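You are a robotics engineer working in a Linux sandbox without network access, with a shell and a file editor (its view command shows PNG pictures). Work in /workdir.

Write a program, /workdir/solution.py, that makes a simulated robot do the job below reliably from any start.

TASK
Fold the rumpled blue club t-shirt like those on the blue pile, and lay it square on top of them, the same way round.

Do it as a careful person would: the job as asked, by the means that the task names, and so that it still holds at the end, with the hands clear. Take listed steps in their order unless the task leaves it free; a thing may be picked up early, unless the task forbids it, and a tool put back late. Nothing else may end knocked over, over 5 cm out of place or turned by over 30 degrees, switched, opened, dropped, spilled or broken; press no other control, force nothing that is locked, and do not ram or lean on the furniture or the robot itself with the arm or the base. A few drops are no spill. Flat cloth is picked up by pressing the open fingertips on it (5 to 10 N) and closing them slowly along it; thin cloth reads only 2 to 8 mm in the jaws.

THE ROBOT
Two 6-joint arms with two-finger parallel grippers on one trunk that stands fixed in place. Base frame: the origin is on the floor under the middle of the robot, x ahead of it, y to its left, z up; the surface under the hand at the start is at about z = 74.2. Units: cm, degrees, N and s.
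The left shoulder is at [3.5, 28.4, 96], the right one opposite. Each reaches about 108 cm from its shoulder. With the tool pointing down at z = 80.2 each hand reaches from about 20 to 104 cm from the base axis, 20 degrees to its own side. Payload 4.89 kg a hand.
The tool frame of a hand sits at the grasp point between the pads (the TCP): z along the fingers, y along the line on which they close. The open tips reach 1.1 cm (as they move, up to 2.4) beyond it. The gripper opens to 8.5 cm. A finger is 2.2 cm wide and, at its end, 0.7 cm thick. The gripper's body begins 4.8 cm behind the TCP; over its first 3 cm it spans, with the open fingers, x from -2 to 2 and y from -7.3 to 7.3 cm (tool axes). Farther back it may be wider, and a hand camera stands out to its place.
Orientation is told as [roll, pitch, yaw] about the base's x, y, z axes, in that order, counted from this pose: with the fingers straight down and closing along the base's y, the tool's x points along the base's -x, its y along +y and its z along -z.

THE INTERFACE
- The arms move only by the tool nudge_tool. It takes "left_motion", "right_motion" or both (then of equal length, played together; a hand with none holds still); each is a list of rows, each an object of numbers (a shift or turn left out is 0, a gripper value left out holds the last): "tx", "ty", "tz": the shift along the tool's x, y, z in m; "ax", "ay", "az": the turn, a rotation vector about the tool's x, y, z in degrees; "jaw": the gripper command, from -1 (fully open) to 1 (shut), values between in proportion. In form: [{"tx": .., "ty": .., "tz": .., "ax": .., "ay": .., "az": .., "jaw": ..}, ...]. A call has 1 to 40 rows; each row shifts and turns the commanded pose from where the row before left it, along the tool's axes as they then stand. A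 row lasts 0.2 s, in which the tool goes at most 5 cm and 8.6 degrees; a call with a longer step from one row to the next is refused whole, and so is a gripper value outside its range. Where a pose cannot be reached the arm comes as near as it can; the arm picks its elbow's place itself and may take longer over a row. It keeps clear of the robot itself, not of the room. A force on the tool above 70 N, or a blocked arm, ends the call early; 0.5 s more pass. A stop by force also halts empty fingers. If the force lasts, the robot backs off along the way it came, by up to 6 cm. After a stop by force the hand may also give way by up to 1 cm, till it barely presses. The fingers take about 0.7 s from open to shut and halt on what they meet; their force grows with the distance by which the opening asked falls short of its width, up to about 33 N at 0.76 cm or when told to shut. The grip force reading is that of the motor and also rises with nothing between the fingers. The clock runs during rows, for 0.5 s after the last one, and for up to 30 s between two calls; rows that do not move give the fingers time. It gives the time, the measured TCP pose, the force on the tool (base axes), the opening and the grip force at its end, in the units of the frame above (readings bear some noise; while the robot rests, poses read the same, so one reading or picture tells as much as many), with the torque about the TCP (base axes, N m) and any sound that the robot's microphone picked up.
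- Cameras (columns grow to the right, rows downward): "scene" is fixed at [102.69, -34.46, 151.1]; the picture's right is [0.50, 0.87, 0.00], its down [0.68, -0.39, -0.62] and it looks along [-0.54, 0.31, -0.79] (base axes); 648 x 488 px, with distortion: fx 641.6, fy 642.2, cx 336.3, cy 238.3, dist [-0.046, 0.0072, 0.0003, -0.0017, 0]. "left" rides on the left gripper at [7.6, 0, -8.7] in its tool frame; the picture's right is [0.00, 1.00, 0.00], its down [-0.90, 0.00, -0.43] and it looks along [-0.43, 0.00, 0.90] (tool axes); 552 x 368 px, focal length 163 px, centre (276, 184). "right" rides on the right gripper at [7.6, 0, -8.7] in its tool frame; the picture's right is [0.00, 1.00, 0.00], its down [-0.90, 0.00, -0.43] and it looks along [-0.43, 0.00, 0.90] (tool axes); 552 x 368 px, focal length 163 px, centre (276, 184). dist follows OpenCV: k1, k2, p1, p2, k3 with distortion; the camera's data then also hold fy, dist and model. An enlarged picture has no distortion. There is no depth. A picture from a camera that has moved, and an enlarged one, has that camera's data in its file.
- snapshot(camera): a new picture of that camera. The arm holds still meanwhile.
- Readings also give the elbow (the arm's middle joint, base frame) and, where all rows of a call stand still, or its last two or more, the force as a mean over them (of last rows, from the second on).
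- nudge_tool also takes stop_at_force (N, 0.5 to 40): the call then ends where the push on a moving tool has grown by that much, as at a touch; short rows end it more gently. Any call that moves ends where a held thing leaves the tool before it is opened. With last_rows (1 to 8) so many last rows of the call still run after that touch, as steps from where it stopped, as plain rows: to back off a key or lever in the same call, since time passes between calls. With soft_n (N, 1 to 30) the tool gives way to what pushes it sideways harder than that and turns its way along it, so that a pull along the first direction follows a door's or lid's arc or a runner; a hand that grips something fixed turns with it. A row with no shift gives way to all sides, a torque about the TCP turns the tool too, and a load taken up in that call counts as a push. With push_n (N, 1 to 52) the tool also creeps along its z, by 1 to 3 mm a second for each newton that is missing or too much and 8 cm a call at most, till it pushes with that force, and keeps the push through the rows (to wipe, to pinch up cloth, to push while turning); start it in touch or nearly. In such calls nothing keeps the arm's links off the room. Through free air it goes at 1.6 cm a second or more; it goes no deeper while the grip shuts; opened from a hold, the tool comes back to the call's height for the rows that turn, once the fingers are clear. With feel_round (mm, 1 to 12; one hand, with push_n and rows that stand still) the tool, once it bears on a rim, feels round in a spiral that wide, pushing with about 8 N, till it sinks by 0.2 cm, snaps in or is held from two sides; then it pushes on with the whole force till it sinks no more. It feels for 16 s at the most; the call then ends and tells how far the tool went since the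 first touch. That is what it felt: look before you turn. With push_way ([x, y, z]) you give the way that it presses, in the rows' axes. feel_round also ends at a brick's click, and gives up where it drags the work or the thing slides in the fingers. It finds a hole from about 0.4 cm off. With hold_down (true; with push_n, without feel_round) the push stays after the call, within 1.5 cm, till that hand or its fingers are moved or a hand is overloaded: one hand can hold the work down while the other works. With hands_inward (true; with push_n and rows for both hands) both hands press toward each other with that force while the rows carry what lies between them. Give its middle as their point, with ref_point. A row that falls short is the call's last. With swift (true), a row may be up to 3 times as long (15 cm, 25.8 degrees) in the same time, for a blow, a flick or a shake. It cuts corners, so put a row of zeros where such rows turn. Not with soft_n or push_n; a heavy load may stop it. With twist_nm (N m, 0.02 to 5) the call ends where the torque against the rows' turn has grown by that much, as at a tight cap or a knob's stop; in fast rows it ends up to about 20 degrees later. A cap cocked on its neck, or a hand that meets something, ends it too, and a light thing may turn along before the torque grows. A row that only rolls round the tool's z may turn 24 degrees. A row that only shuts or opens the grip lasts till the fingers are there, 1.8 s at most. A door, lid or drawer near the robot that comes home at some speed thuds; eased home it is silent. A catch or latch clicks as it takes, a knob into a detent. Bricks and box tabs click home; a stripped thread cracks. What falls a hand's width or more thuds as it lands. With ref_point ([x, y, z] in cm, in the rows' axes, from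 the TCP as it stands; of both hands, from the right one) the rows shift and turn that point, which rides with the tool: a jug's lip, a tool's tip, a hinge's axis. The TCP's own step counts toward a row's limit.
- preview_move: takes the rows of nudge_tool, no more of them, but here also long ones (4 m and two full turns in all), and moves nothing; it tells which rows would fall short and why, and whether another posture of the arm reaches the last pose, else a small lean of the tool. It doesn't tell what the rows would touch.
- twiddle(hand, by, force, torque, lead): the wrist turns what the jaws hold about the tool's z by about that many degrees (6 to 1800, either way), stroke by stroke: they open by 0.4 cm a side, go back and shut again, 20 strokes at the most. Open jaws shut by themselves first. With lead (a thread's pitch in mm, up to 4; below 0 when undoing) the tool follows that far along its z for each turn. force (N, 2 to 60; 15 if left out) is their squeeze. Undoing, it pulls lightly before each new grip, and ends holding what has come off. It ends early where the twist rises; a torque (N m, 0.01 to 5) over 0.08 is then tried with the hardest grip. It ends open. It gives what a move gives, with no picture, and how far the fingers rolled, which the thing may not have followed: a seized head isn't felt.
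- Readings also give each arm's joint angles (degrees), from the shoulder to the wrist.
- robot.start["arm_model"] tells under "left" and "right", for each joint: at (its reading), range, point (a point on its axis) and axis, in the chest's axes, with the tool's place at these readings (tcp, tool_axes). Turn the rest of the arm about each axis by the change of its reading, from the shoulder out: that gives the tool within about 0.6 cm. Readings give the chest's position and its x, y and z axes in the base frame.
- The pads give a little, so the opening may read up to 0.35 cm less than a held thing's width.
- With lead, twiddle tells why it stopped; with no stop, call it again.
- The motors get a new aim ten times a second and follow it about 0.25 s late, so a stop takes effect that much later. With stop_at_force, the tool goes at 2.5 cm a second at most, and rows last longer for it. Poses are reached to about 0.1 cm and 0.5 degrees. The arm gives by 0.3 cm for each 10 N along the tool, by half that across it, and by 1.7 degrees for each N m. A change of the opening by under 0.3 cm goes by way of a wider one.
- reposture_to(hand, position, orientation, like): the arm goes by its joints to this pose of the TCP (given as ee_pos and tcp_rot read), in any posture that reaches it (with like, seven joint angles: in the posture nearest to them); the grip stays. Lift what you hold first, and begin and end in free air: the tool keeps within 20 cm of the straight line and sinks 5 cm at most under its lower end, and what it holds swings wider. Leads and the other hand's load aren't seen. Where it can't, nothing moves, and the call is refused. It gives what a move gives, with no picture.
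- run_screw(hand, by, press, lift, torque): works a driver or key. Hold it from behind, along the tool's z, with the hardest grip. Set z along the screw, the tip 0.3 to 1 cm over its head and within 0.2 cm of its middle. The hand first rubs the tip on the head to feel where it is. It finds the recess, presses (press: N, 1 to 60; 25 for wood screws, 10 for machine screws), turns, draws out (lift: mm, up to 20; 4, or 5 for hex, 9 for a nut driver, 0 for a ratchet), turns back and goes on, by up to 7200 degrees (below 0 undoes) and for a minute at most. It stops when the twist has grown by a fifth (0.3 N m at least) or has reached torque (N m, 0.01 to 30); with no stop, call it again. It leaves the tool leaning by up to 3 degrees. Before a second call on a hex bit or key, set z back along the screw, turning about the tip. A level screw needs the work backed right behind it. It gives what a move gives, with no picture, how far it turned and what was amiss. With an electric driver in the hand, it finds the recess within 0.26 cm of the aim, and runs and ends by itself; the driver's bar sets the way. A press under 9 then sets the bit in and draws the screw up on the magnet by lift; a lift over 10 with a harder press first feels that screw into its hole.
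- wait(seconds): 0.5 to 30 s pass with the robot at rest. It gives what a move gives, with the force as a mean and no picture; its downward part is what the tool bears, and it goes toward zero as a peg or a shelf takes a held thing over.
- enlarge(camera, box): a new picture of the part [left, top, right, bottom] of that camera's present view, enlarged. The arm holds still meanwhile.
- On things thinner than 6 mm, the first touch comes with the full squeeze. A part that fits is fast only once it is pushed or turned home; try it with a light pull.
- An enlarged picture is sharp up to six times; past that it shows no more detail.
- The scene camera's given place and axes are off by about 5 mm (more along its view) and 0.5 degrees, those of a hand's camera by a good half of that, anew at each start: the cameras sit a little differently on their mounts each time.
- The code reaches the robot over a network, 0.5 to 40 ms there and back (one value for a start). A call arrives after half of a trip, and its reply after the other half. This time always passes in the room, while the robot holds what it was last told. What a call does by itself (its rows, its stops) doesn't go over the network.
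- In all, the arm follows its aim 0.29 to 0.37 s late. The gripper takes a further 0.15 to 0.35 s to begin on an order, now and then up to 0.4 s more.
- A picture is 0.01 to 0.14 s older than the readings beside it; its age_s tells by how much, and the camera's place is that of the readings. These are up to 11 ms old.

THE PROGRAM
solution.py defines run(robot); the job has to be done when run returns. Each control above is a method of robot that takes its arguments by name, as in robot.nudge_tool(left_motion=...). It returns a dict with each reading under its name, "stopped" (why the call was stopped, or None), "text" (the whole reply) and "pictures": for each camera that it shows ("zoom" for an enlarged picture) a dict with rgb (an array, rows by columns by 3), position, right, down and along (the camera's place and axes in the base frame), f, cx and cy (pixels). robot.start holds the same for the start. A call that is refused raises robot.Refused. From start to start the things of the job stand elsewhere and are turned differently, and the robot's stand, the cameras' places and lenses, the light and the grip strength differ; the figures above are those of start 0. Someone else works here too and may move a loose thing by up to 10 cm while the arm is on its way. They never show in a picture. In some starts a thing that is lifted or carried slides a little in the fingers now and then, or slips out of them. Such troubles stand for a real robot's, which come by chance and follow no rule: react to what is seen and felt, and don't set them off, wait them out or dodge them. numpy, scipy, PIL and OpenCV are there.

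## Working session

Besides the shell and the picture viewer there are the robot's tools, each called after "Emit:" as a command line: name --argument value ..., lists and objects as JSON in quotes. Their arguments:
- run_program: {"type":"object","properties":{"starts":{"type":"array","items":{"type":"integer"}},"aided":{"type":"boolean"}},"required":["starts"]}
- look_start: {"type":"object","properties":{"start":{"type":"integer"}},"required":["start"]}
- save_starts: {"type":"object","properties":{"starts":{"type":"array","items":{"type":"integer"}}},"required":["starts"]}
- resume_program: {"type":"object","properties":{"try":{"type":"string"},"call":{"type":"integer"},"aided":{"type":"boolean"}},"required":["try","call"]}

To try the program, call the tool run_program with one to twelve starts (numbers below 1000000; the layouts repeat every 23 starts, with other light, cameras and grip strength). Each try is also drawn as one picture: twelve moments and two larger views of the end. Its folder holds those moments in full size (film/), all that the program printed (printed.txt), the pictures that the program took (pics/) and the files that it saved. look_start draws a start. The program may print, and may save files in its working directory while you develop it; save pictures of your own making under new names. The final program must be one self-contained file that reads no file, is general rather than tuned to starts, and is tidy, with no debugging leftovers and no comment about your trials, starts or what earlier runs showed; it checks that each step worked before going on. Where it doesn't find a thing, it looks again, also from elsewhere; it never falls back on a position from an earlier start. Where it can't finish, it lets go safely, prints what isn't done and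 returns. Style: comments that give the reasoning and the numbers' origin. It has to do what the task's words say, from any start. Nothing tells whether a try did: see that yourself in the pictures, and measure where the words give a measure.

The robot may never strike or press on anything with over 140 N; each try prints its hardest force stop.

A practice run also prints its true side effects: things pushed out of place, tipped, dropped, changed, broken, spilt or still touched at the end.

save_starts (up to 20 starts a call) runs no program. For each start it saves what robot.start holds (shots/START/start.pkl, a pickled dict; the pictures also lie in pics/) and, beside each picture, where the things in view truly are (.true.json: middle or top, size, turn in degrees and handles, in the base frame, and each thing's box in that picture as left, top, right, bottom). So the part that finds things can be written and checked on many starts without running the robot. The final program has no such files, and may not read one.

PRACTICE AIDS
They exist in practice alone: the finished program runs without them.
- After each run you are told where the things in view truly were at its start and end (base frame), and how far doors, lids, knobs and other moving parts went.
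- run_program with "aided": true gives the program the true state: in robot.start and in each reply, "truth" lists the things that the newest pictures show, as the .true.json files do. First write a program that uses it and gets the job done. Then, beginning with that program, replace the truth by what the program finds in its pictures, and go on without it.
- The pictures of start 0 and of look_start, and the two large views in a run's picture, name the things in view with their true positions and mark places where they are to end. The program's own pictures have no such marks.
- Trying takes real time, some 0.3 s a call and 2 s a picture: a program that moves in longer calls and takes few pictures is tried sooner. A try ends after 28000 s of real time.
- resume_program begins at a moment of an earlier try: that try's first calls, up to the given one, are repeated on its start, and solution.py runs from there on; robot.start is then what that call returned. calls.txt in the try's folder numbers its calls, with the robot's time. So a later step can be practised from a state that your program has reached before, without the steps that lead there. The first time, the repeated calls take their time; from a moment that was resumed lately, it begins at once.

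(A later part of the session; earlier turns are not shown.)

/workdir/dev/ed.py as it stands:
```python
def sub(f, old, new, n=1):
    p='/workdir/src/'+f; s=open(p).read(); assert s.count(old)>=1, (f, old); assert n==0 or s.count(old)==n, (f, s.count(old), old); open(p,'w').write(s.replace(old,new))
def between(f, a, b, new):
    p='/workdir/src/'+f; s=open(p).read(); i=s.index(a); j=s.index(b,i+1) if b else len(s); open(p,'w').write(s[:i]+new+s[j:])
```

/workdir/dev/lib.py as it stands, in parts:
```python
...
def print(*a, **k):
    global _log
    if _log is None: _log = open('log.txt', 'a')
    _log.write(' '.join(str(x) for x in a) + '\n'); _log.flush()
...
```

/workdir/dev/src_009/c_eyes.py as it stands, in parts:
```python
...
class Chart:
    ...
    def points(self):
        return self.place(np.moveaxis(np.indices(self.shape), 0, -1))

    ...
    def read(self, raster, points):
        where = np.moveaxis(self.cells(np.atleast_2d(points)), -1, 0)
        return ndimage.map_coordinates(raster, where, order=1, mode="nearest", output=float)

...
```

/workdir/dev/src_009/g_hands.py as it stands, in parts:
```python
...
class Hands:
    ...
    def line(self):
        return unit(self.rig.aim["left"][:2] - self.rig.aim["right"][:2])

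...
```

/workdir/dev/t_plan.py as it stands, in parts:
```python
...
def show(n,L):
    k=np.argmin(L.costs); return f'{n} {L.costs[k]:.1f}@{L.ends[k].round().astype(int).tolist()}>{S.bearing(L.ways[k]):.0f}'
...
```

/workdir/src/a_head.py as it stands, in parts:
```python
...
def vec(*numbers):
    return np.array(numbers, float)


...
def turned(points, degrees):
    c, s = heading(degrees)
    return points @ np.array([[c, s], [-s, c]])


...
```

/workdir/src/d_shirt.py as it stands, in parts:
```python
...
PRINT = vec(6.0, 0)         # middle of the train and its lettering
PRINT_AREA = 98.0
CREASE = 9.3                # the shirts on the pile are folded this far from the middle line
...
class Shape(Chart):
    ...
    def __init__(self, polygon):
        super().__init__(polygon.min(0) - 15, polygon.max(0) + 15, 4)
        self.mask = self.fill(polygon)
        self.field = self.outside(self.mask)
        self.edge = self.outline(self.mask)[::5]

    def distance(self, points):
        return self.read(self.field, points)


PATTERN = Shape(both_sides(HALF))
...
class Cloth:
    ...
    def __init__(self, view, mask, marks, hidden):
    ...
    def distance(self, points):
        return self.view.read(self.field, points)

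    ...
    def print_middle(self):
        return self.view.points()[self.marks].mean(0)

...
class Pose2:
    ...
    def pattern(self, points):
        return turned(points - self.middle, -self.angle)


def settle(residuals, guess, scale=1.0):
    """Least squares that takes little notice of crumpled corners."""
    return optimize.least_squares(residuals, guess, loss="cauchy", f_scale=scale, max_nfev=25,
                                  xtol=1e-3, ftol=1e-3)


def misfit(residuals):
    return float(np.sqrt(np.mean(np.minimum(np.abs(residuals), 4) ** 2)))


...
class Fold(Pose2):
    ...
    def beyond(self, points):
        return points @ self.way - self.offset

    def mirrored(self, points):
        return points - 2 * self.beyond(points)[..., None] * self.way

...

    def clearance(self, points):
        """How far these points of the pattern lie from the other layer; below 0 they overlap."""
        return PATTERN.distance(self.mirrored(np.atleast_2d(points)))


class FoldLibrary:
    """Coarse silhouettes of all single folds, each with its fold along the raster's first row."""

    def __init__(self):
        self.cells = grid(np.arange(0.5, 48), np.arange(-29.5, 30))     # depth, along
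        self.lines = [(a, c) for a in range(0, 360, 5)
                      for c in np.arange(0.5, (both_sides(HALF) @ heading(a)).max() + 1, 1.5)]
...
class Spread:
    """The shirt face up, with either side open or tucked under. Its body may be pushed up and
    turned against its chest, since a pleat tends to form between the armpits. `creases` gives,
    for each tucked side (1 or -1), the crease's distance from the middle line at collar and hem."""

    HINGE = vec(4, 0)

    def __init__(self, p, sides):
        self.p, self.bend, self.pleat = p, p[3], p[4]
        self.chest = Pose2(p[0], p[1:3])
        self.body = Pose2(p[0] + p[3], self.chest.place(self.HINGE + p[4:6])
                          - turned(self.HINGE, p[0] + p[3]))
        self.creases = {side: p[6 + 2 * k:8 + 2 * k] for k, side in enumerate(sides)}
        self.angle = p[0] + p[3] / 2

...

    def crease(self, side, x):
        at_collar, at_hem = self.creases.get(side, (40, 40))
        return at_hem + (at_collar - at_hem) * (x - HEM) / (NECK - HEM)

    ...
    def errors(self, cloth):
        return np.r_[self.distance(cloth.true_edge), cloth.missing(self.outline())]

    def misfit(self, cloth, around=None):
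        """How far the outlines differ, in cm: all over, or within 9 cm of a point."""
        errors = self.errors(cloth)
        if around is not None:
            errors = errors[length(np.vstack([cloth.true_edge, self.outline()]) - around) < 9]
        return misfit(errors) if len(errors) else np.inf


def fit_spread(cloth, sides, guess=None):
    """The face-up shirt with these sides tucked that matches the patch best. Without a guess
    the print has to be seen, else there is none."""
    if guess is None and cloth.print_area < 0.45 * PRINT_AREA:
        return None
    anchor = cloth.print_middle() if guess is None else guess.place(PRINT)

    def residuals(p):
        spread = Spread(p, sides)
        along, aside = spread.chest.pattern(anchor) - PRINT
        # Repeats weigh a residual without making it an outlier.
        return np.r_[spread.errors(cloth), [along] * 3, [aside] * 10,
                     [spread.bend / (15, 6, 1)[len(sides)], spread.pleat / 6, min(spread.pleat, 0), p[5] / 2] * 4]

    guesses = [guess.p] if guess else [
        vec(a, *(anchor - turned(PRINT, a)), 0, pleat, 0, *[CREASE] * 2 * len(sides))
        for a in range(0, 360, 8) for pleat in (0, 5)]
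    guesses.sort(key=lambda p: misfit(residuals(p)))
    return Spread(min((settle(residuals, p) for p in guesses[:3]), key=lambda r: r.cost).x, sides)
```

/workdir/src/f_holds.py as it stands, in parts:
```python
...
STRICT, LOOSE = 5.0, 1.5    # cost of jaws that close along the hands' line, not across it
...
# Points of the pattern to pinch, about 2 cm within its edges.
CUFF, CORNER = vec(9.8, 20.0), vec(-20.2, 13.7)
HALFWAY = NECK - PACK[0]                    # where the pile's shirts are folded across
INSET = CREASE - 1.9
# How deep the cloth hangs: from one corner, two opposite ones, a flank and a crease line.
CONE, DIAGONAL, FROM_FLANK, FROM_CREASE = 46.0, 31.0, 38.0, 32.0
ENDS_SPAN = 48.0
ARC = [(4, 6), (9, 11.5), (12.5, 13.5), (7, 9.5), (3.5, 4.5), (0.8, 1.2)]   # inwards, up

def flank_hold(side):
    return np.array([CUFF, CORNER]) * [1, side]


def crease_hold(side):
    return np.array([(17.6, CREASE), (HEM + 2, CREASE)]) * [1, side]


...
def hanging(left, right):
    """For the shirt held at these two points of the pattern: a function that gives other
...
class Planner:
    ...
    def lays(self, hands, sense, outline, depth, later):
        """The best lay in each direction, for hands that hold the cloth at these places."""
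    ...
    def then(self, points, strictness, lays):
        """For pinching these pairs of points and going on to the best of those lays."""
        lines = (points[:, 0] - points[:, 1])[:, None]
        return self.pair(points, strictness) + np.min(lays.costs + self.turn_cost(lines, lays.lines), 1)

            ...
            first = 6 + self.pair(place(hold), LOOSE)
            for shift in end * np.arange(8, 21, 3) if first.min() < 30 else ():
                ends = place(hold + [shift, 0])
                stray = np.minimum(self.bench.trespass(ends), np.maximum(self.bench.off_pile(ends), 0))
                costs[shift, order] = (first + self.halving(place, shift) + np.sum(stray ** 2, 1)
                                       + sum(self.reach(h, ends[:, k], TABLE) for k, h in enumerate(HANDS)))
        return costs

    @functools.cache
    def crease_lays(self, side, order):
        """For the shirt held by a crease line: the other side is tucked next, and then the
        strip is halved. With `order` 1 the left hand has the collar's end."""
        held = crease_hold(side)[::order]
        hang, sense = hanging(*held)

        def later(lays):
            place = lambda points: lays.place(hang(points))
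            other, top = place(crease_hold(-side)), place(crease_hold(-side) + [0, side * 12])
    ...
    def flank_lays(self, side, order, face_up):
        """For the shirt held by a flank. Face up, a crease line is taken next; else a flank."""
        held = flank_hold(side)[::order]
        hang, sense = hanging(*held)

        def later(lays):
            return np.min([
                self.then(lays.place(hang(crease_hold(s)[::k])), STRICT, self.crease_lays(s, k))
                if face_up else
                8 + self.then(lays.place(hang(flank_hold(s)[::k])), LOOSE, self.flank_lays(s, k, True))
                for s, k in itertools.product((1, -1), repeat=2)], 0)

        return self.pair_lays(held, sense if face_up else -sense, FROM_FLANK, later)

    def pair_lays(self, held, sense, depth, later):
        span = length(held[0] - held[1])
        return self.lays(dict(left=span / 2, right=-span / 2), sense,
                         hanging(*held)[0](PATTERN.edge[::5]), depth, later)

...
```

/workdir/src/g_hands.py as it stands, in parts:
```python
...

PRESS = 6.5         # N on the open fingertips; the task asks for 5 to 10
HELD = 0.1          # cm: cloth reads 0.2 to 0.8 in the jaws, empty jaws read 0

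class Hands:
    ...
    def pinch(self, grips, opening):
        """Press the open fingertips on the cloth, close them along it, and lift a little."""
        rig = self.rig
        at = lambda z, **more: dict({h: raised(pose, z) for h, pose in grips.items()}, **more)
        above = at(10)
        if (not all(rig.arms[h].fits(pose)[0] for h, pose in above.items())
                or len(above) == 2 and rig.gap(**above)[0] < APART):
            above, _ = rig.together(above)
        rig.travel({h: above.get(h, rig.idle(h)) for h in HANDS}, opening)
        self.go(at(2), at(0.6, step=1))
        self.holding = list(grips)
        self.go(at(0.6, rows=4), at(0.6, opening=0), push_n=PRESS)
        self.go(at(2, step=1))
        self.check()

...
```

View /workdir/dev/m.png

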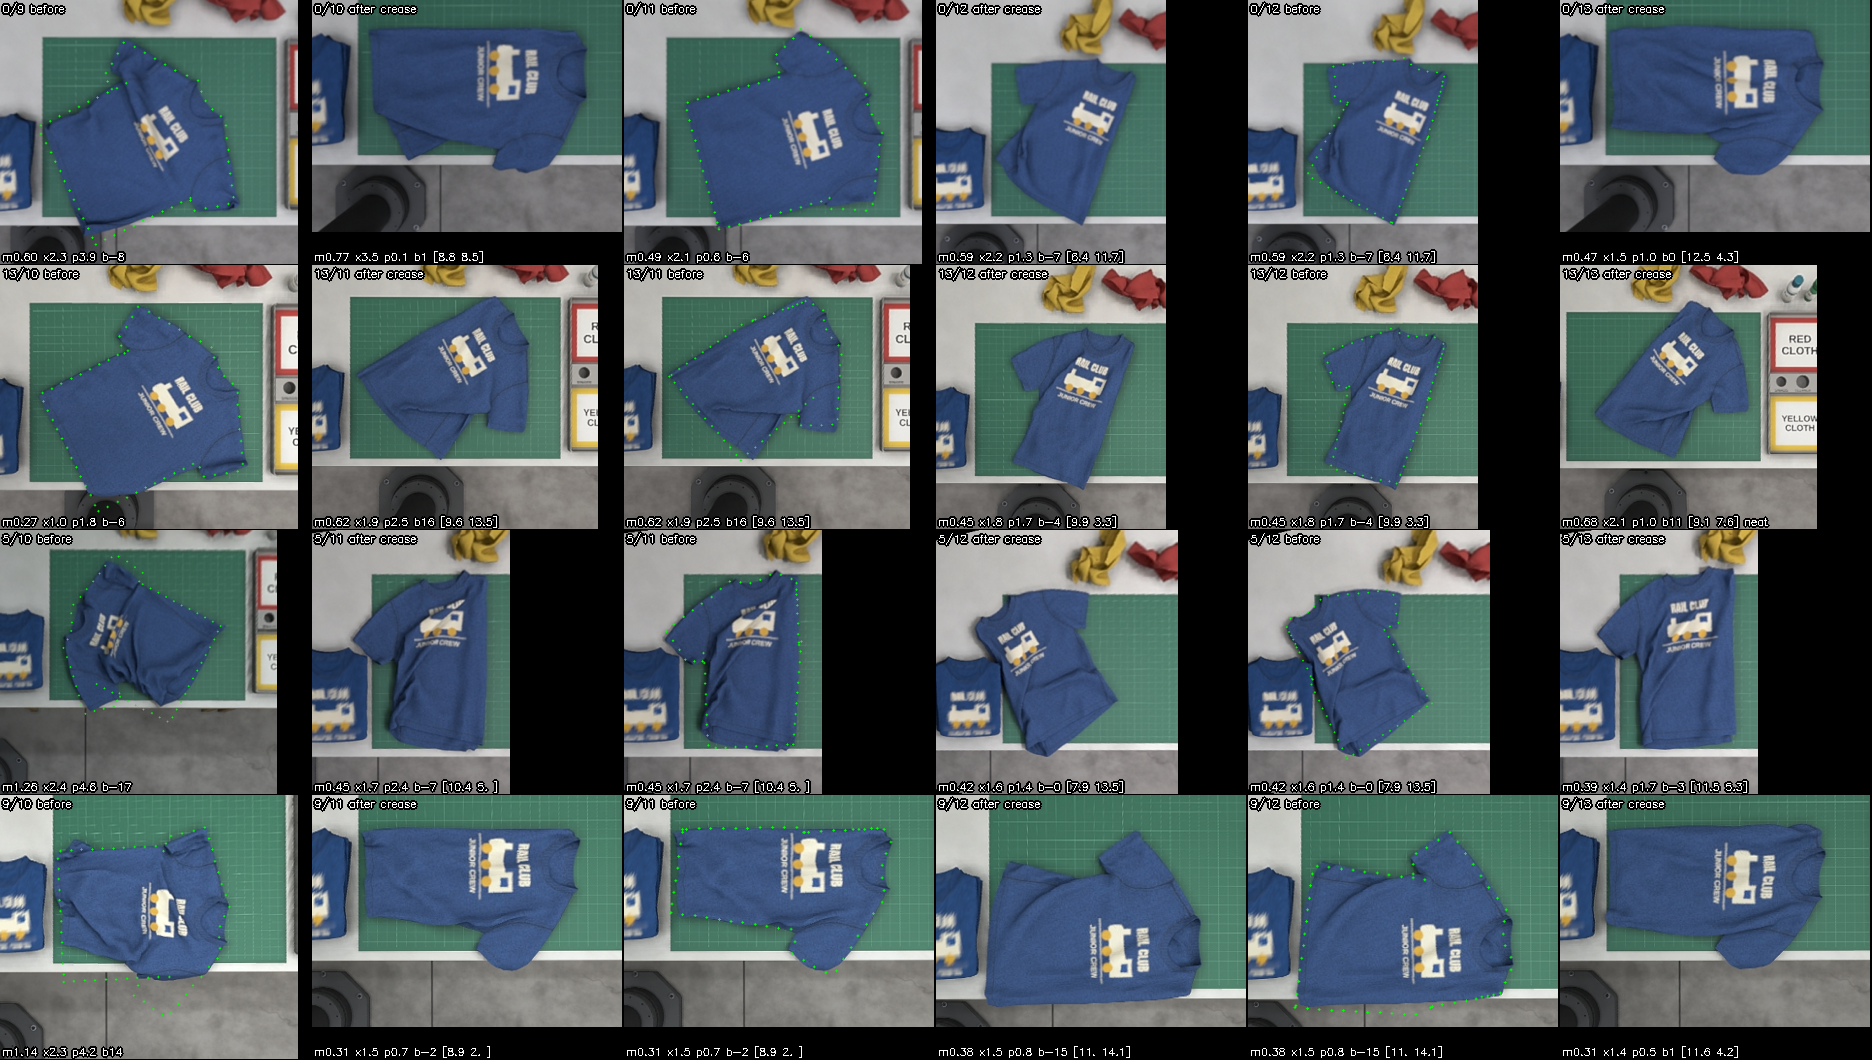

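```bash
cd /workdir; python3 dev/seq.py 012 300 flank 6 0 1 2 3 4 5 7 9
```

```text
(no output)
```

View /workdir/dev/m.png

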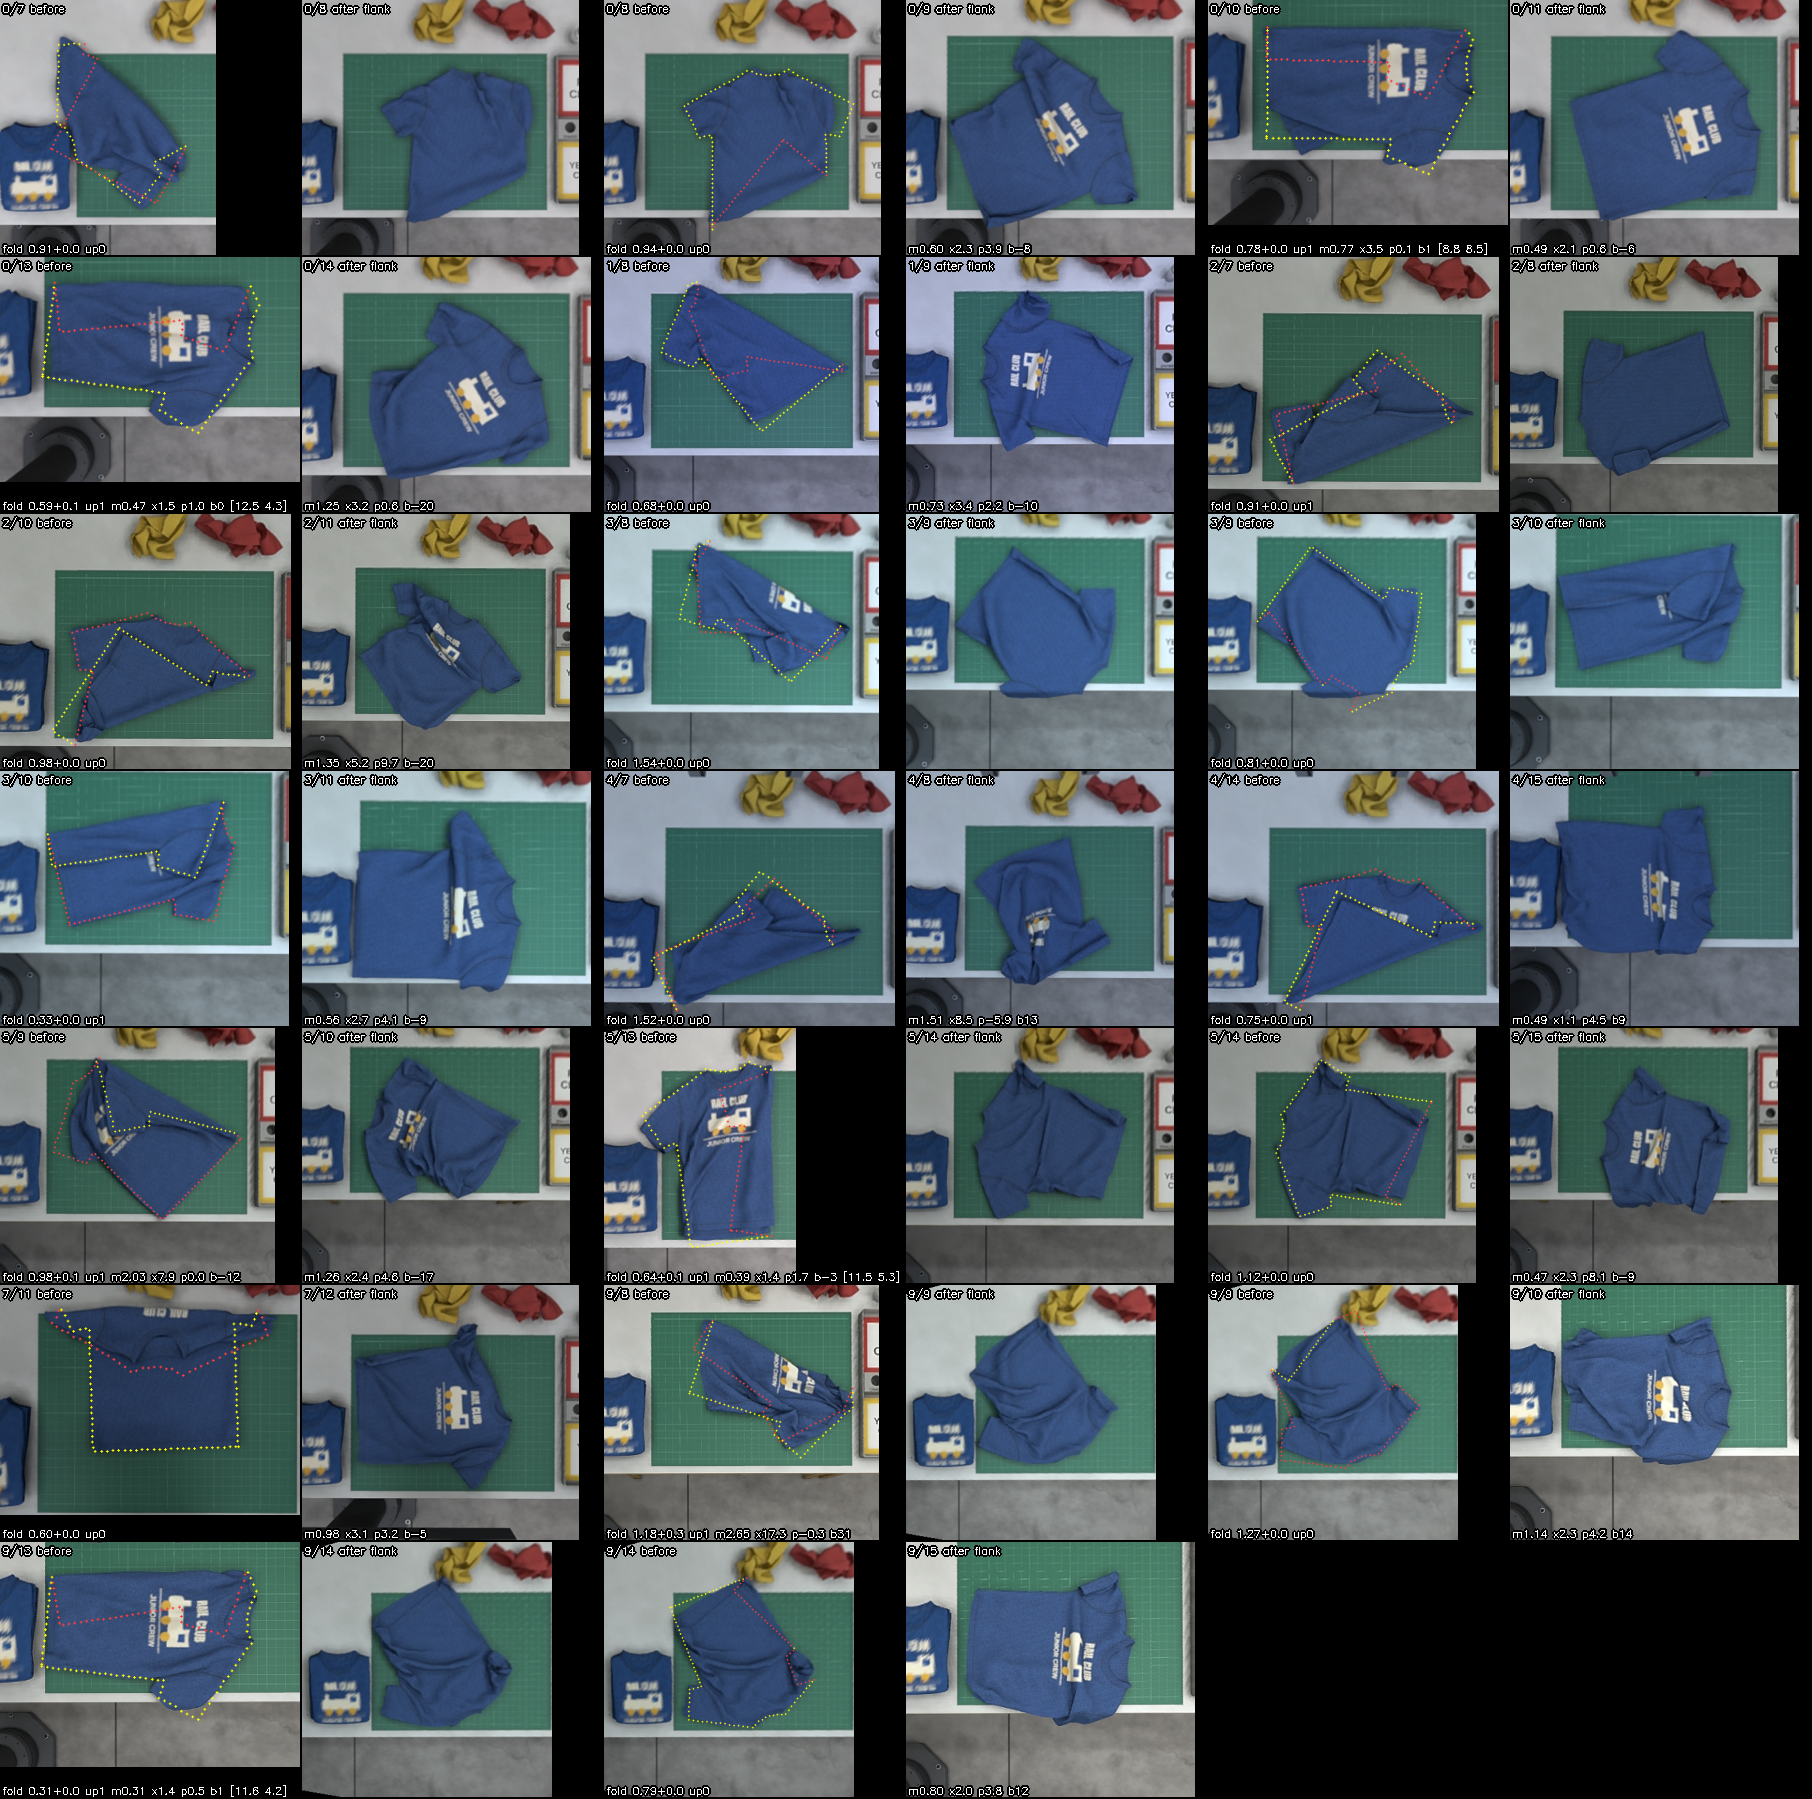

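```bash
cd /workdir; cat dev/ed.py; cat dev/t_plan.py; cat dev/t_spread.py; cat dev/fake.py
```

```text
def sub(f, old, new, n=1):
    p='/workdir/src/'+f; s=open(p).read(); assert s.count(old)>=1, (f, old); assert n==0 or s.count(old)==n, (f, s.count(old), old); open(p,'w').write(s.replace(old,new))
def between(f, a, b, new):
    p='/workdir/src/'+f; s=open(p).read(); i=s.index(a); j=s.index(b,i+1) if b else len(s); open(p,'w').write(s[:i]+new+s[j:])
import sys; sys.path.insert(0,'/workdir/dev')
from off import *
import col, time, itertools
def bench(n):
    class R: start=pickle.load(open(f'/workdir/shots/{n}/start.pkl','rb'))
    O,Rm,h=col.frame(n); rig=S.Rig(R); rig.set_frame(O,S.bearing(Rm[:,0]))
    b=S.Bench.__new__(S.Bench); b.rig=rig; b.far=S.vec(42.6,-55.7); b.mat=S.corners(S.vec(0,-55.7),S.vec(42.6,0)); b.pile=S.Pose2(0,[2.45,10.1])
    c=(np.array(h['centre'][:2])-O)@Rm; b.chart=S.Chart(S.vec(-35,-110),S.vec(92,62),1)
    heap=c+S.heading(np.arange(0,360,30))*[10,13]
    b.room=np.minimum(b.chart.outside(b.chart.fill(b.mat))-1.5,b.chart.outside(b.chart.fill(heap))-2)
    for a in rig.arms.values(): a.ground=b.ground
    return b
def show(n,L):
    k=np.argmin(L.costs); return f'{n} {L.costs[k]:.1f}@{L.ends[k].round().astype(int).tolist()}>{S.bearing(L.ways[k]):.0f}'
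if __name__=='__main__':
  for n in map(int,sys.argv[1:]):
    P=S.Planner(bench(n)); t=time.time(); so=list(itertools.product((1,-1),repeat=2))
    print(n,'crease',' '.join(show(f'{s},{k}',P.crease_lays(s,k)) for s,k in so),f'{time.time()-t:.1f}s')
    print('  up',' '.join(show(f'{s},{k}',P.flank_lays(s,k,True)) for s,k in so),f'{time.time()-t:.1f}s')
    print('  down',' '.join(show(f'{s},{k}',P.flank_lays(s,k,False)) for s,k in so),f'{time.time()-t:.1f}s')
    print('  ends',' '.join(show(s,P.ends_lays(s)) for s in (1,-1)),' '.join(show(h,P.cone_lays(h)) for h in S.HANDS),f'{time.time()-t:.1f}s',flush=True)
import sys; sys.path.insert(0,'/workdir/dev')
from off import *
import time
def cloth_of(f):
    v=view(f); pile=S.Pose2(0,[2.45,10.1]).place(S.corners(S.vec(-1.9,-10.45),S.vec(23,10.45)))
    c=S.cloths(v, v.hidden_by(pile,S.PILE_TOP)|(v.points()[...,0]<-2.2)); return c[0] if c else None
def cp(side): return np.array([(17.6, 9.3), (-20, 9.3)]) * [1, side]
if __name__=='__main__':
  ims=[]
  for d in sorted(glob.glob('runs/009_start*')):
    L=[l.split() for l in open(d+'/log.txt') if l.startswith(('STEP','STATE'))]; n=0
    for l in L:
        if l[0]=='STEP': n=n+1 if l[1]=='tuck' else 0; continue
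        c=cloth_of(f'{d}/v{int(l[1]):02d}.pkl')
        if c.print_area<44 or c.area<700: continue
        t=time.time(); sp=min((S.fit_spread(c,s) for s in [[()],[(1,),(-1,)],[(1,-1)]][n]),key=lambda s:s.misfit(c)); im=img(c.view)
        for q in px(c.view,sp.outline()): cv2.circle(im,tuple(q),1,(0,255,0),-1)
        for s in (1,-1):
            for p in sp.place(cp(s)):
                q=tuple(px(c.view,p)[0]); cv2.circle(im,q,3,(255,0,0),-1); cv2.putText(im,f'{sp.misfit(c,p):.1f}',q,0,.5,(255,255,0),1)
        k=260/max(im.shape[:2]); im=cv2.resize(im,None,fx=k,fy=k,interpolation=cv2.INTER_AREA)
        label(im,f'{d[14:]}/{l[1]} m{sp.misfit(c):.2f} b{sp.bend:.0f} p{sp.pleat:.1f} s{sp.p[5]:.1f} x{sp.errors(c).max():.1f}'); label(im,' '.join(str(x.round(1)) for x in sp.creases.values()),1); ims.append(im)
  print(len(ims),time.time()-t); sheet(ims,7)
# offline stand-in: kinematics + ideal cloth.  python3 dev/fake.py starts...
import sys, os, pickle, shutil, importlib.util, traceback, time, json, numpy as np, cv2
os.chdir('/workdir'); sys.path.insert(0,'/workdir/dev')
from scipy.spatial.transform import Rotation as Rot
import lib, col
HALF=np.array([(20.5,0),(20.9,3),(22,5.3),(18.2,12.3),(12.5,23),(3.8,19.2),(4.6,15.5),(-22,15.5)]); POLY=np.vstack([HALF,HALF[::-1]*[1,-1]])
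g=np.stack(np.meshgrid(np.arange(-22,22,.2),np.arange(-23,23,.2)),-1).reshape(-1,2)
P=g[np.array([cv2.pointPolygonTest(np.float32(POLY),tuple(p),False)>0 for p in g])]
INK=((abs(P[:,1])<5.6)&(P[:,0]>.2)&(P[:,0]<8.2))|((abs(P[:,1])<4)&(P[:,0]>11.3)&(P[:,0]<12.5))
ac=lambda v:np.array([-v[1],v[0]]); un=lambda v:v/np.linalg.norm(v)
class Fake:
    class Refused(Exception): pass
    def __init__(s,n):
        s.start=pickle.load(open(f'/workdir/shots/{n%23}/start.pkl','rb')); os.chdir('/workdir'); s.O,s.R,h=col.frame(n%23); s.rng=np.random.default_rng(n)
        s.p={h:np.array(s.start[h+'_ee_pos']) for h in ('left','right')}; s.Q={h:lib.rot(s.start[h+'_tcp_rot']) for h in s.p}
        s.w={h:8.5 for h in s.p}; s.held={}; s.t=0; s.notes=[]; s.trace=[]
        c=np.array(h['centre'][:2]); a=[(22,5.3),(22,-5.3),(12.5,23),(12.5,-23)][n//23%4]
        s.cone(np.array(a),c+s.R@[10,8],un(s.R@[10,8.]),.5); s.mingap=99
    def cone(s,a,end,way,k=1):
        d=P-a; r=np.linalg.norm(d,axis=1); an=np.arctan2(d[:,1],d[:,0])-np.arctan2(*-a[::-1])
        s.W=end-k*.95*(r-1.5)[:,None]*way+((1.5+r*.19)*np.sin(5*an))[:,None]*ac(way); s.L=r/60; s.F=np.zeros(len(P),bool)
    def tip(s,h): return s.p[h]+2.4*s.Q[h][:,2]
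    def reading(s,stopped=None):
        r=dict(time_s=s.t,stopped=stopped,text='')
        for h in s.p: r.update({h+'_ee_pos':s.p[h].round(2),h+'_tcp_rot':Rot.from_matrix(s.Q[h]@lib.R0).as_euler('xyz',degrees=True),h+'_wrist_force':np.array([0,0,6. if s.tip(h)[2]<74.5 else 0]),h+'_grip_width':s.w[h] if s.w[h]>0 else .4*(h in s.held),h+'_grasp_force':0})
        return r
    def note(s,t):
        if t not in s.notes: s.notes.append(t)
    def nudge_tool(s,left_motion=None,right_motion=None,stop_at_force=None,**k):
        M={h:m for h,m in (('left',left_motion),('right',right_motion)) if m}; assert len({len(m) for m in M.values()})==1 and all(len(m)<=40 for m in M.values())
        for i in range(len(list(M.values())[0])):
            s.t+=.2; opened=[]
            for h,m in M.items():
                r=m[i]; t=np.array([r[k] for k in ('tx','ty','tz')])*100; a=np.array([r[k] for k in ('ax','ay','az')])
                assert np.linalg.norm(t)<=5 and np.linalg.norm(a)<=8.6,(t,a)
                p=s.p[h]+s.Q[h]@t; Q=s.Q[h]@Rot.from_rotvec(a,degrees=True).as_matrix(); q=lib.ik(h,p,Q)
                if q is None or q[6]>81.5 or q[6]<16 or abs(q[5])>175 or not 12<q[4]<168 or not -95<q[1]<112 or not -66<(q[3]+66)%360-66<273: s.note(f'IK {h} t{s.t:.0f} {None if q is None else q.round()}')
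                s.p[h],s.Q[h]=p,Q
                if 'jaw' in r:
                    w=(1-r['jaw'])*4.25
                    if w<.01 and s.w[h]>=.01:
                        d=np.linalg.norm(s.W-s.tip(h)[:2],axis=1); n=np.flatnonzero(d<1.2)
                        if len(n): n=n[s.L[n]>s.L[n].max()-.2]; j=n[np.argmin(d[n])]; s.held[h]=(P[j],s.F[j],s.tip(h)); s.trace=[]
                    if w>1 and h in s.held: opened.append(h)
                    s.w[h]=w if w>=.01 else 0
            if s.held: s.trace.append(np.mean([s.tip(h) for h in s.held],0))
            if opened: s.drop()
            import solution as S
            rig=S._rig; rig_r=rig.reading; rig.reading=s.reading(); ps=[rig.measured(h) for h in s.p]; g=rig.gap(*ps)[0]; s.mingap=min(s.mingap,g); rig.reading=rig_r
            if g<1.0: open('log.txt','a').write(f'GAP {g:.1f} t{s.t:.1f} {ps[0].round()} {ps[1].round()}\n')
            if stop_at_force and len(s.held)==2:
                D=np.linalg.norm(s.held['left'][0]-s.held['right'][0]); v=s.tip('left')-s.tip('right'); e=np.linalg.norm(v)-D-.5
                if e>0: s.p['left']-=un(v)*e/2; s.p['right']+=un(v)*e/2; s.t+=.5; return s.reading('force')
        s.t+=.5; return s.reading()
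    def drop(s):
        T=np.array(s.trace); way=un(T[-1,:2]-T[max(0,len(T)-5),:2]+1e-6); H=s.held; s.held={}
        if len(H)==1:
            (a,f,p0),=H.values()
            if T[-1,2]>78.5:
                d=(P[:,0]-a[0]); s.W=T[-1,:2]-(abs(d)-1)[:,None]*way-np.clip(P[:,1],-9.3,9.3)[:,None]*ac(way); s.L=(d>0)*1.; s.F=d>0; s.note(f'STACK {a.round(1)} {f}'); return
            return s.cone(a,T[-1,:2],way)
        (a,f,pa),(b,_,pb)=H['left'],H['right']; l,r=s.tip('left')[:2],s.tip('right')[:2]; e=un(l-r); n=ac(e)*np.sign(ac(e)@way)
        if np.linalg.norm(l-r)<20:
            if T[:,2].max()<74.2+12: s.W=s.W+(l+r-pa[:2]-pb[:2])/2; s.note('DRAW'); return
            d=P[:,0]-(a[0]+b[0])/2; y=np.where(abs(P[:,1])>9.3,np.sign(P[:,1])*18.6-P[:,1],P[:,1]); s.W=(l+r)/2-(abs(d)-1)[:,None]*n+y[:,None]*e; s.F=(d>0)&(abs(P[:,1])<9.3); s.L=s.F*1.; s.note(f'STACK {a.round(1)} {b.round(1)} {f}'); return
        if T[:,2].max()<74.2+22:
            e0=un((pa-pb)[:2]); n0=ac(e0)*np.sign(ac(e0)@way); d=s.W-(pa+pb)[:2]/2; t=d@n0; s.L=np.where(t>0,-s.L-1,s.L+1); s.F=s.F^(t>0)
            s.W=(l+r)/2+(d@e0)[:,None]*e-(abs(t)-.8)[:,None]*n; return
        e0=un(a-b); d=P-(a+b)/2; t=d@ac(e0); s.W=(l+r)/2+(d@e0)[:,None]*e-abs(t)[:,None]*n
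        s.F=(t>0)==(ac(e)@-n>0); s.L=(s.F==f)*1.
    def snapshot(s,camera): return {}
    def enlarge(s,camera,box):
        assert 0<=box[0]<box[2]<=552 and 0<=box[1]<box[3]<=368,box
        c=lib.hand_cam(s.p[camera],s.Q[camera]); k=min(552/(box[2]-box[0]),368/(box[3]-box[1])); c.update(f=c['f']*k,cx=276-((box[0]+box[2])/2-276)*k,cy=184-((box[1]+box[3])/2-184)*k)
        X,Y=np.meshgrid((np.arange(552)+.5-c['cx'])/c['f'],(np.arange(368)+.5-c['cy'])/c['f']); ray=c['along']+X[...,None]*c['right']+Y[...,None]*c['down']
        hit=lambda z:((c['position']+ray*((z-c['position'][2])/np.minimum(ray[...,2:],-1e-3)))[...,:2]-s.O)@s.R
        u,v=np.moveaxis(hit(74.2),-1,0); im=np.full((368,552,3),90,np.uint8); im[(u>-2.5)&(v<24.6)]=200; im[(u>0)&(u<42.6)&(v<0)&(v>-55.7)]=(70,120,108)
        def paint(W,L,F,ink,z):
            tex=np.zeros((600,700,3),np.uint8); o=np.argsort(L); ij=np.clip(np.int32((W[o]+[20,80])*5),0,[598,698]); lay=np.full((600,700),-9.,np.float32)
            for lv in np.unique(np.round(L)):
                m=np.round(L[o])==lv; a=np.zeros((600,700),np.uint8); a[ij[m,0],ij[m,1]]=1; a=cv2.morphologyEx(a,cv2.MORPH_CLOSE,np.ones((5,5))); tex[cv2.dilate(a,np.ones((3,3)))>0]=(25,35,60); tex[a>0]=(50,72,120)
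                m&=(F&ink)[o]; a=a*0; a[ij[m,0],ij[m,1]]=1; tex[cv2.morphologyEx(a,cv2.MORPH_CLOSE,np.ones((3,3)))>0]=210
            q=np.float32((hit(z)+[20,80])*5-.5); t=cv2.remap(tex,q[...,1],q[...,0],cv2.INTER_NEAREST); im[t.any(-1)]=t[t.any(-1)]
        top=any(n.startswith('STACK') for n in s.notes)
        if not top: paint((s.W-s.O)@s.R,s.L,s.F,INK,74.6)
        m=(abs(P[:,1])<9.4)&(P[:,0]>-.9); paint(P[m]+[2.45,10.1],np.zeros(m.sum()),np.ones(m.sum(),bool),INK[m],77.8)
        if top: paint((s.W-s.O)@s.R,s.L,s.F,INK,79.5)
        c['rgb']=im; return dict(pictures=dict(zoom=c))
if __name__=='__main__':
  for n in map(int,sys.argv[1:]):
    f=Fake(n); d=f'/workdir/runs/fake_start{n}'; shutil.rmtree(d,ignore_errors=True); os.makedirs(d); os.chdir(d)
    sp=importlib.util.spec_from_file_location('solution','/workdir/solution.py'); S=importlib.util.module_from_spec(sp); sys.modules['solution']=S; sp.loader.exec_module(S)
    init=S.Rig.__init__
    def hook(self,r): init(self,r); S._rig=self
    S.Rig.__init__=hook; t=time.time()
    try: S.run(f)
    except Exception: traceback.print_exc()
    steps=[(l.split()[1] if l[0]=='S' else l.strip()[:40]) for l in open('log.txt') if l.startswith(('STEP','MISHAP'))]
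    print(n,f'{f.t:.0f}s cpu{time.time()-t:.0f} gap{f.mingap:.0f}',' '.join(steps),f.notes[:4],flush=True)
```

```bash
cd /workdir; cp -r src dev/src_012; cat > /tmp/e.py <<'E'
import sys; sys.path.insert(0,'/workdir/dev')
from ed import *
sub('g_hands.py','PRESS = 6.5         # N on the open fingertips; the task asks for 5 to 10\n',
'''PRESS = 8.5         # N on the open fingertips; the task asks for 5 to 10
# Openings to pinch with. The narrow one tends to take the top of two sheets alone, the wide one
# gathers all layers. The gathered ridge holds half the opening's length of cloth.
NARROW, WIDE = 3.8, 5.0
''')
sub('g_hands.py','at(0.6, opening=0), push_n=PRESS)','at(0.6, opening=0, rows=3), push_n=PRESS)')
# shapes
sub('d_shirt.py','''    def clearance(self, points):
        """How far these points of the pattern lie from the other layer; below 0 they overlap."""
        return PATTERN.distance(self.mirrored(np.atleast_2d(points)))
''','''    def clearance(self, points):
        """How far these points of the pattern lie from the other layer; below 0 they overlap."""
        return PATTERN.distance(self.mirrored(np.atleast_2d(points)))

    def overlap(self, point):
        """0 where this point of the pattern lies alone, 1 on the other layer, 2 beneath it. At
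        the fold's end both layers are the same spot."""
        if abs(self.beyond(point)) < 4 or self.clearance(point)[0] > 1:
            return 0
        return 1 if (self.beyond(point) > 0) == self.flap_on_top else 2
''')
sub('d_shirt.py','''    """The shirt face up, with either side open or tucked under. Its body''','''    """The shirt spread out, with either side open or tucked under. Its body''')
sub('d_shirt.py','''    def __init__(self, p, sides):
        self.p, self.bend, self.pleat = p, p[3], p[4]
''','''    def __init__(self, p, sides, face_up=True):
        self.p, self.bend, self.pleat, self.face_up = p, p[3], p[4], face_up
''')
sub('d_shirt.py','''    def crease(self, side, x):''','''    where = place

    def overlap(self, point):
        return 2 * (abs(point[1]) > self.crease(np.sign(point[1]), point[0]))

    def crease(self, side, x):''')
between('d_shirt.py','def fit_spread(',None,'''def fit_spread(cloth, sides, guess=None):
    """The spread shirt with these sides tucked that matches the patch best, or None. Without
    a print to be seen it is taken to lie open on its face."""
    face_up = guess is not None or cloth.print_area > 0.3 * PRINT_AREA
    if not face_up and (sides or cloth.area < 950):
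        return None
    mark = PRINT if face_up else PATTERN.points()[PATTERN.mask].mean(0)
    anchor = guess.place(PRINT) if guess else cloth.print_middle() if face_up else cloth.points.mean(0)

    def residuals(p):
        spread = Spread(p, sides)
        along, aside = (spread.chest.pattern(anchor) - PRINT) * face_up
        # Repeats weigh a residual without making it an outlier.
        return np.r_[spread.errors(cloth), [along] * 3, [aside] * 10,
                     [spread.bend / (15, 6, 1)[len(sides)], spread.pleat / 6, min(spread.pleat, 0), p[5] / 2] * 4]

    guesses = [guess.p] if guess else [
        vec(a, *(anchor - turned(mark + [pleat / 2 * (not face_up), 0], a)), 0, pleat, 0, *[CREASE] * 2 * len(sides))
        for a in range(0, 360, 8) for pleat in (0, 5)]
    guesses.sort(key=lambda p: misfit(residuals(p)))
    best = min((settle(residuals, p) for p in guesses[:3 if face_up else 6]), key=lambda r: r.cost)
    return Spread(best.x, sides, face_up)
''')
sub('f_holds.py','CUFF, CORNER = vec(9.8, 20.0), vec(-20.2, 13.7)','CUFF, CORNER, SHOULDER = vec(9.8, 20.0), vec(-20.2, 13.7), vec(17.0, 11.0)')
sub('f_holds.py','''# How deep the cloth hangs: from one corner, two opposite ones, a flank and a crease line.
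CONE, DIAGONAL, FROM_FLANK, FROM_CREASE = 46.0, 31.0, 38.0, 32.0''','''# How deep the cloth hangs: from one corner, two opposite ones, a flank, the shoulders and a
# crease line.
CONE, DIAGONAL, FROM_FLANK, FROM_SHOULDERS, FROM_CREASE = 46.0, 31.0, 38.0, 39.0, 31.0''')
sub('f_holds.py','ARC = [(4, 6), (9, 11.5), (12.5, 13.5), (7, 9.5), (3.5, 4.5), (0.8, 1.2)]','ARC = [(4, 6), (9, 11), (12.5, 12.5), (7.5, 8.5), (4.5, 4), (1.9, 1.2)]')
sub('f_holds.py','''def crease_hold(side):''','''def shoulder_hold():
    return SHOULDER * [[1, 1], [1, -1]]


def crease_hold(side):''')
sub('f_holds.py','''    @functools.cache
    def flank_lays(''','''    def creasing(self, place):
        """For taking either crease line of a face-up shirt, and all that follows."""
        return np.min([self.then(place(crease_hold(s)[::k]), STRICT, self.crease_lays(s, k))
                       for s, k in itertools.product((1, -1), repeat=2)], 0)

    @functools.cache
    def shoulder_lays(self, order):
        """For laying the shirt face up by its shoulders."""
        held = shoulder_hold()[::order]
        hang, sense = hanging(*held)
        return self.pair_lays(held, sense, FROM_SHOULDERS,
                              lambda lays: self.creasing(lambda points: lays.place(hang(points))))

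    @functools.cache
    def flank_lays(''')
between('f_holds.py','''        """For the shirt held by a flank.''','''        return self.pair_lays(held, sense if face_up''','''        """For the shirt held by a flank. Next come the shoulders or, face up, a crease line."""
        held = flank_hold(side)[::order]
        hang, sense = hanging(*held)

        def later(lays):
            place = lambda points: lays.place(hang(points))
            costs = 4 + np.min([self.then(place(shoulder_hold()[::k]), STRICT, self.shoulder_lays(k))
                                for k in (1, -1)], 0)
            if face_up:
                return (np.minimum(costs, self.creasing(place)) + self.creasing(place)) / 2
            return costs

''')
E
python3 /tmp/e.py; python3 dev/build.py; python3 - <<'E'
import re
s=open('/workdir/dev/t_plan.py').read()
s=s.replace("    print('  up'","    print('  shoulders',' '.join(show(k,P.shoulder_lays(k)) for k in (1,-1)),f'{time.time()-t:.1f}s')\n    print('  up'")
open('/workdir/dev/t_plan.py','w').write(s)
E
python3 dev/t_plan.py 0 10 2 4 1 3 9
```

```text
1793 lines
0 crease 1,1 5.0@[2, -30]>180 1,-1 5.3@[24, -22]>0 -1,1 3.5@[30, -27]>-10 -1,-1 2.5@[16, -32]>-110 0.6s
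  shoulders 1 5.8@[40, -18]>0 -1 6.6@[9, -42]>-130 0.8s
  up 1,1 4.0@[9, -36]>-150 1,-1 3.2@[39, -18]>20 -1,1 4.1@[38, -24]>10 -1,-1 4.4@[3, -33]>-160 1.4s
  down 1,1 10.8@[39, -21]>20 1,-1 14.2@[18, -34]>-100 -1,1 11.1@[8, -34]>-150 -1,-1 25.0@[36, -27]>-10 1.8s
  ends 1 0.6@[30, -26]>0 -1 3.8@[6, -28]>-170 left 2.0@[42, 9]>40 right 0.0@[12, -52]>-90 2.3s
10 crease 1,1 1.9@[15, -3]>120 1,-1 0.8@[32, -20]>30 -1,1 2.9@[40, -38]>-10 -1,-1 0.1@[20, -32]>-100 0.9s
  shoulders 1 0.7@[45, -20]>0 -1 1.3@[18, -42]>-90 1.3s
  up 1,1 2.5@[4, -30]>-170 1,-1 0.8@[34, -18]>30 -1,1 2.7@[44, -32]>0 -1,-1 0.5@[18, -40]>-100 2.2s
  down 1,1 5.4@[39, -21]>20 1,-1 6.1@[18, -40]>-100 -1,1 5.3@[4, -30]>-170 -1,-1 7.9@[32, -34]>-60 2.9s
  ends 1 0.0@[42, -28]>-10 -1 0.4@[6, -28]>-170 left 0.3@[40, 16]>70 right 0.0@[30, -54]>-90 3.6s
2 crease 1,1 24.8@[3, -26]>-170 1,-1 14.3@[21, -24]>0 -1,1 15.8@[22, -26]>0 -1,-1 20.0@[0, -21]>180 0.5s
  shoulders 1 51.7@[40, -8]>20 -1 42.5@[4, -27]>-150 0.6s
  up 1,1 31.6@[4, -33]>-150 1,-1 20.7@[28, -20]>10 -1,1 25.6@[27, -21]>10 -1,-1 29.4@[4, -33]>-150 0.8s
  down 1,1 73.3@[36, -16]>20 1,-1 211.8@[9, -30]>-120 -1,1 68.5@[6, -32]>-150 -1,-1 245.3@[30, -18]>0 1.0s
  ends 1 6.3@[36, -21]>20 -1 4.8@[9, -28]>-160 left 33.2@[40, 8]>30 right 0.2@[3, -3]>100 1.4s
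4 crease 1,1 30.6@[6, -26]>-170 1,-1 18.4@[21, -22]>0 -1,1 19.9@[21, -24]>0 -1,-1 24.5@[12, -26]>-160 0.4s
  shoulders 1 63.7@[40, -8]>20 -1 51.4@[4, -26]>-150 0.4s
  up 1,1 45.1@[10, -28]>-150 1,-1 30.4@[28, -18]>10 -1,1 38.3@[26, -21]>10 -1,-1 43.4@[4, -32]>-150 0.6s
  down 1,1 97.8@[36, -16]>20 1,-1 559.2@[6, -32]>-140 -1,1 82.2@[9, -28]>-150 -1,-1 343.2@[30, -18]>0 0.8s
  ends 1 7.8@[36, -21]>20 -1 5.9@[9, -28]>-160 left 43.4@[48, 16]>40 right 0.5@[3, -3]>100 1.2s
1 crease 1,1 7.5@[16, -2]>110 1,-1 2.3@[30, -16]>40 -1,1 2.4@[21, -26]>-90 -1,-1 4.0@[2, -22]>180 0.7s
  shoulders 1 6.0@[28, -38]>-40 -1 6.4@[6, -33]>-140 0.9s
  up 1,1 8.2@[0, -26]>180 1,-1 3.2@[30, -20]>20 -1,1 3.3@[30, -36]>-30 -1,-1 6.4@[0, -20]>170 1.6s
  down 1,1 10.8@[32, -33]>-20 1,-1 21.7@[9, -38]>-130 -1,1 15.9@[10, -38]>-130 -1,-1 14.2@[32, -33]>-60 2.0s
  ends 1 0.6@[32, -33]>-30 -1 4.0@[0, -24]>180 left 0.4@[46, -2]>20 right 0.1@[44, -3]>40 2.5s
3 crease 1,1 8.5@[15, -3]>120 1,-1 3.6@[28, -16]>40 -1,1 2.6@[21, -26]>-90 -1,-1 4.5@[0, -22]>180 0.6s
  shoulders 1 8.8@[28, -36]>-40 -1 14.0@[6, -34]>-140 0.8s
  up 1,1 15.6@[0, -21]>170 1,-1 5.3@[30, -20]>20 -1,1 4.4@[28, -34]>-30 -1,-1 13.2@[0, -18]>170 1.3s
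  down 1,1 14.0@[32, -33]>-20 1,-1 36.1@[10, -36]>-120 -1,1 25.7@[0, -22]>170 -1,-1 18.3@[33, -33]>-50 1.7s
  ends 1 1.2@[32, -33]>-30 -1 6.8@[22, 6]>100 left 0.2@[51, 10]>40 right 0.1@[38, 0]>50 2.1s
9 crease 1,1 12.2@[15, -3]>130 1,-1 5.7@[22, -22]>0 -1,1 8.5@[28, -33]>-50 -1,-1 17.2@[0, -21]>180 0.6s
  shoulders 1 16.8@[30, -33]>-30 -1 38.5@[4, -33]>-140 0.7s
  up 1,1 55.8@[15, 2]>120 1,-1 11.7@[27, -20]>10 -1,1 13.7@[26, -34]>-30 -1,-1 46.1@[0, -15]>170 1.1s
  down 1,1 24.1@[28, -34]>-30 1,-1 88.3@[10, -33]>-110 -1,1 88.0@[12, -34]>-120 -1,-1 30.5@[36, -30]>-40 1.4s
  ends 1 3.3@[28, -33]>-30 -1 14.9@[20, 9]>110 left 0.3@[52, 6]>30 right 0.5@[36, 6]>50 1.7s
```

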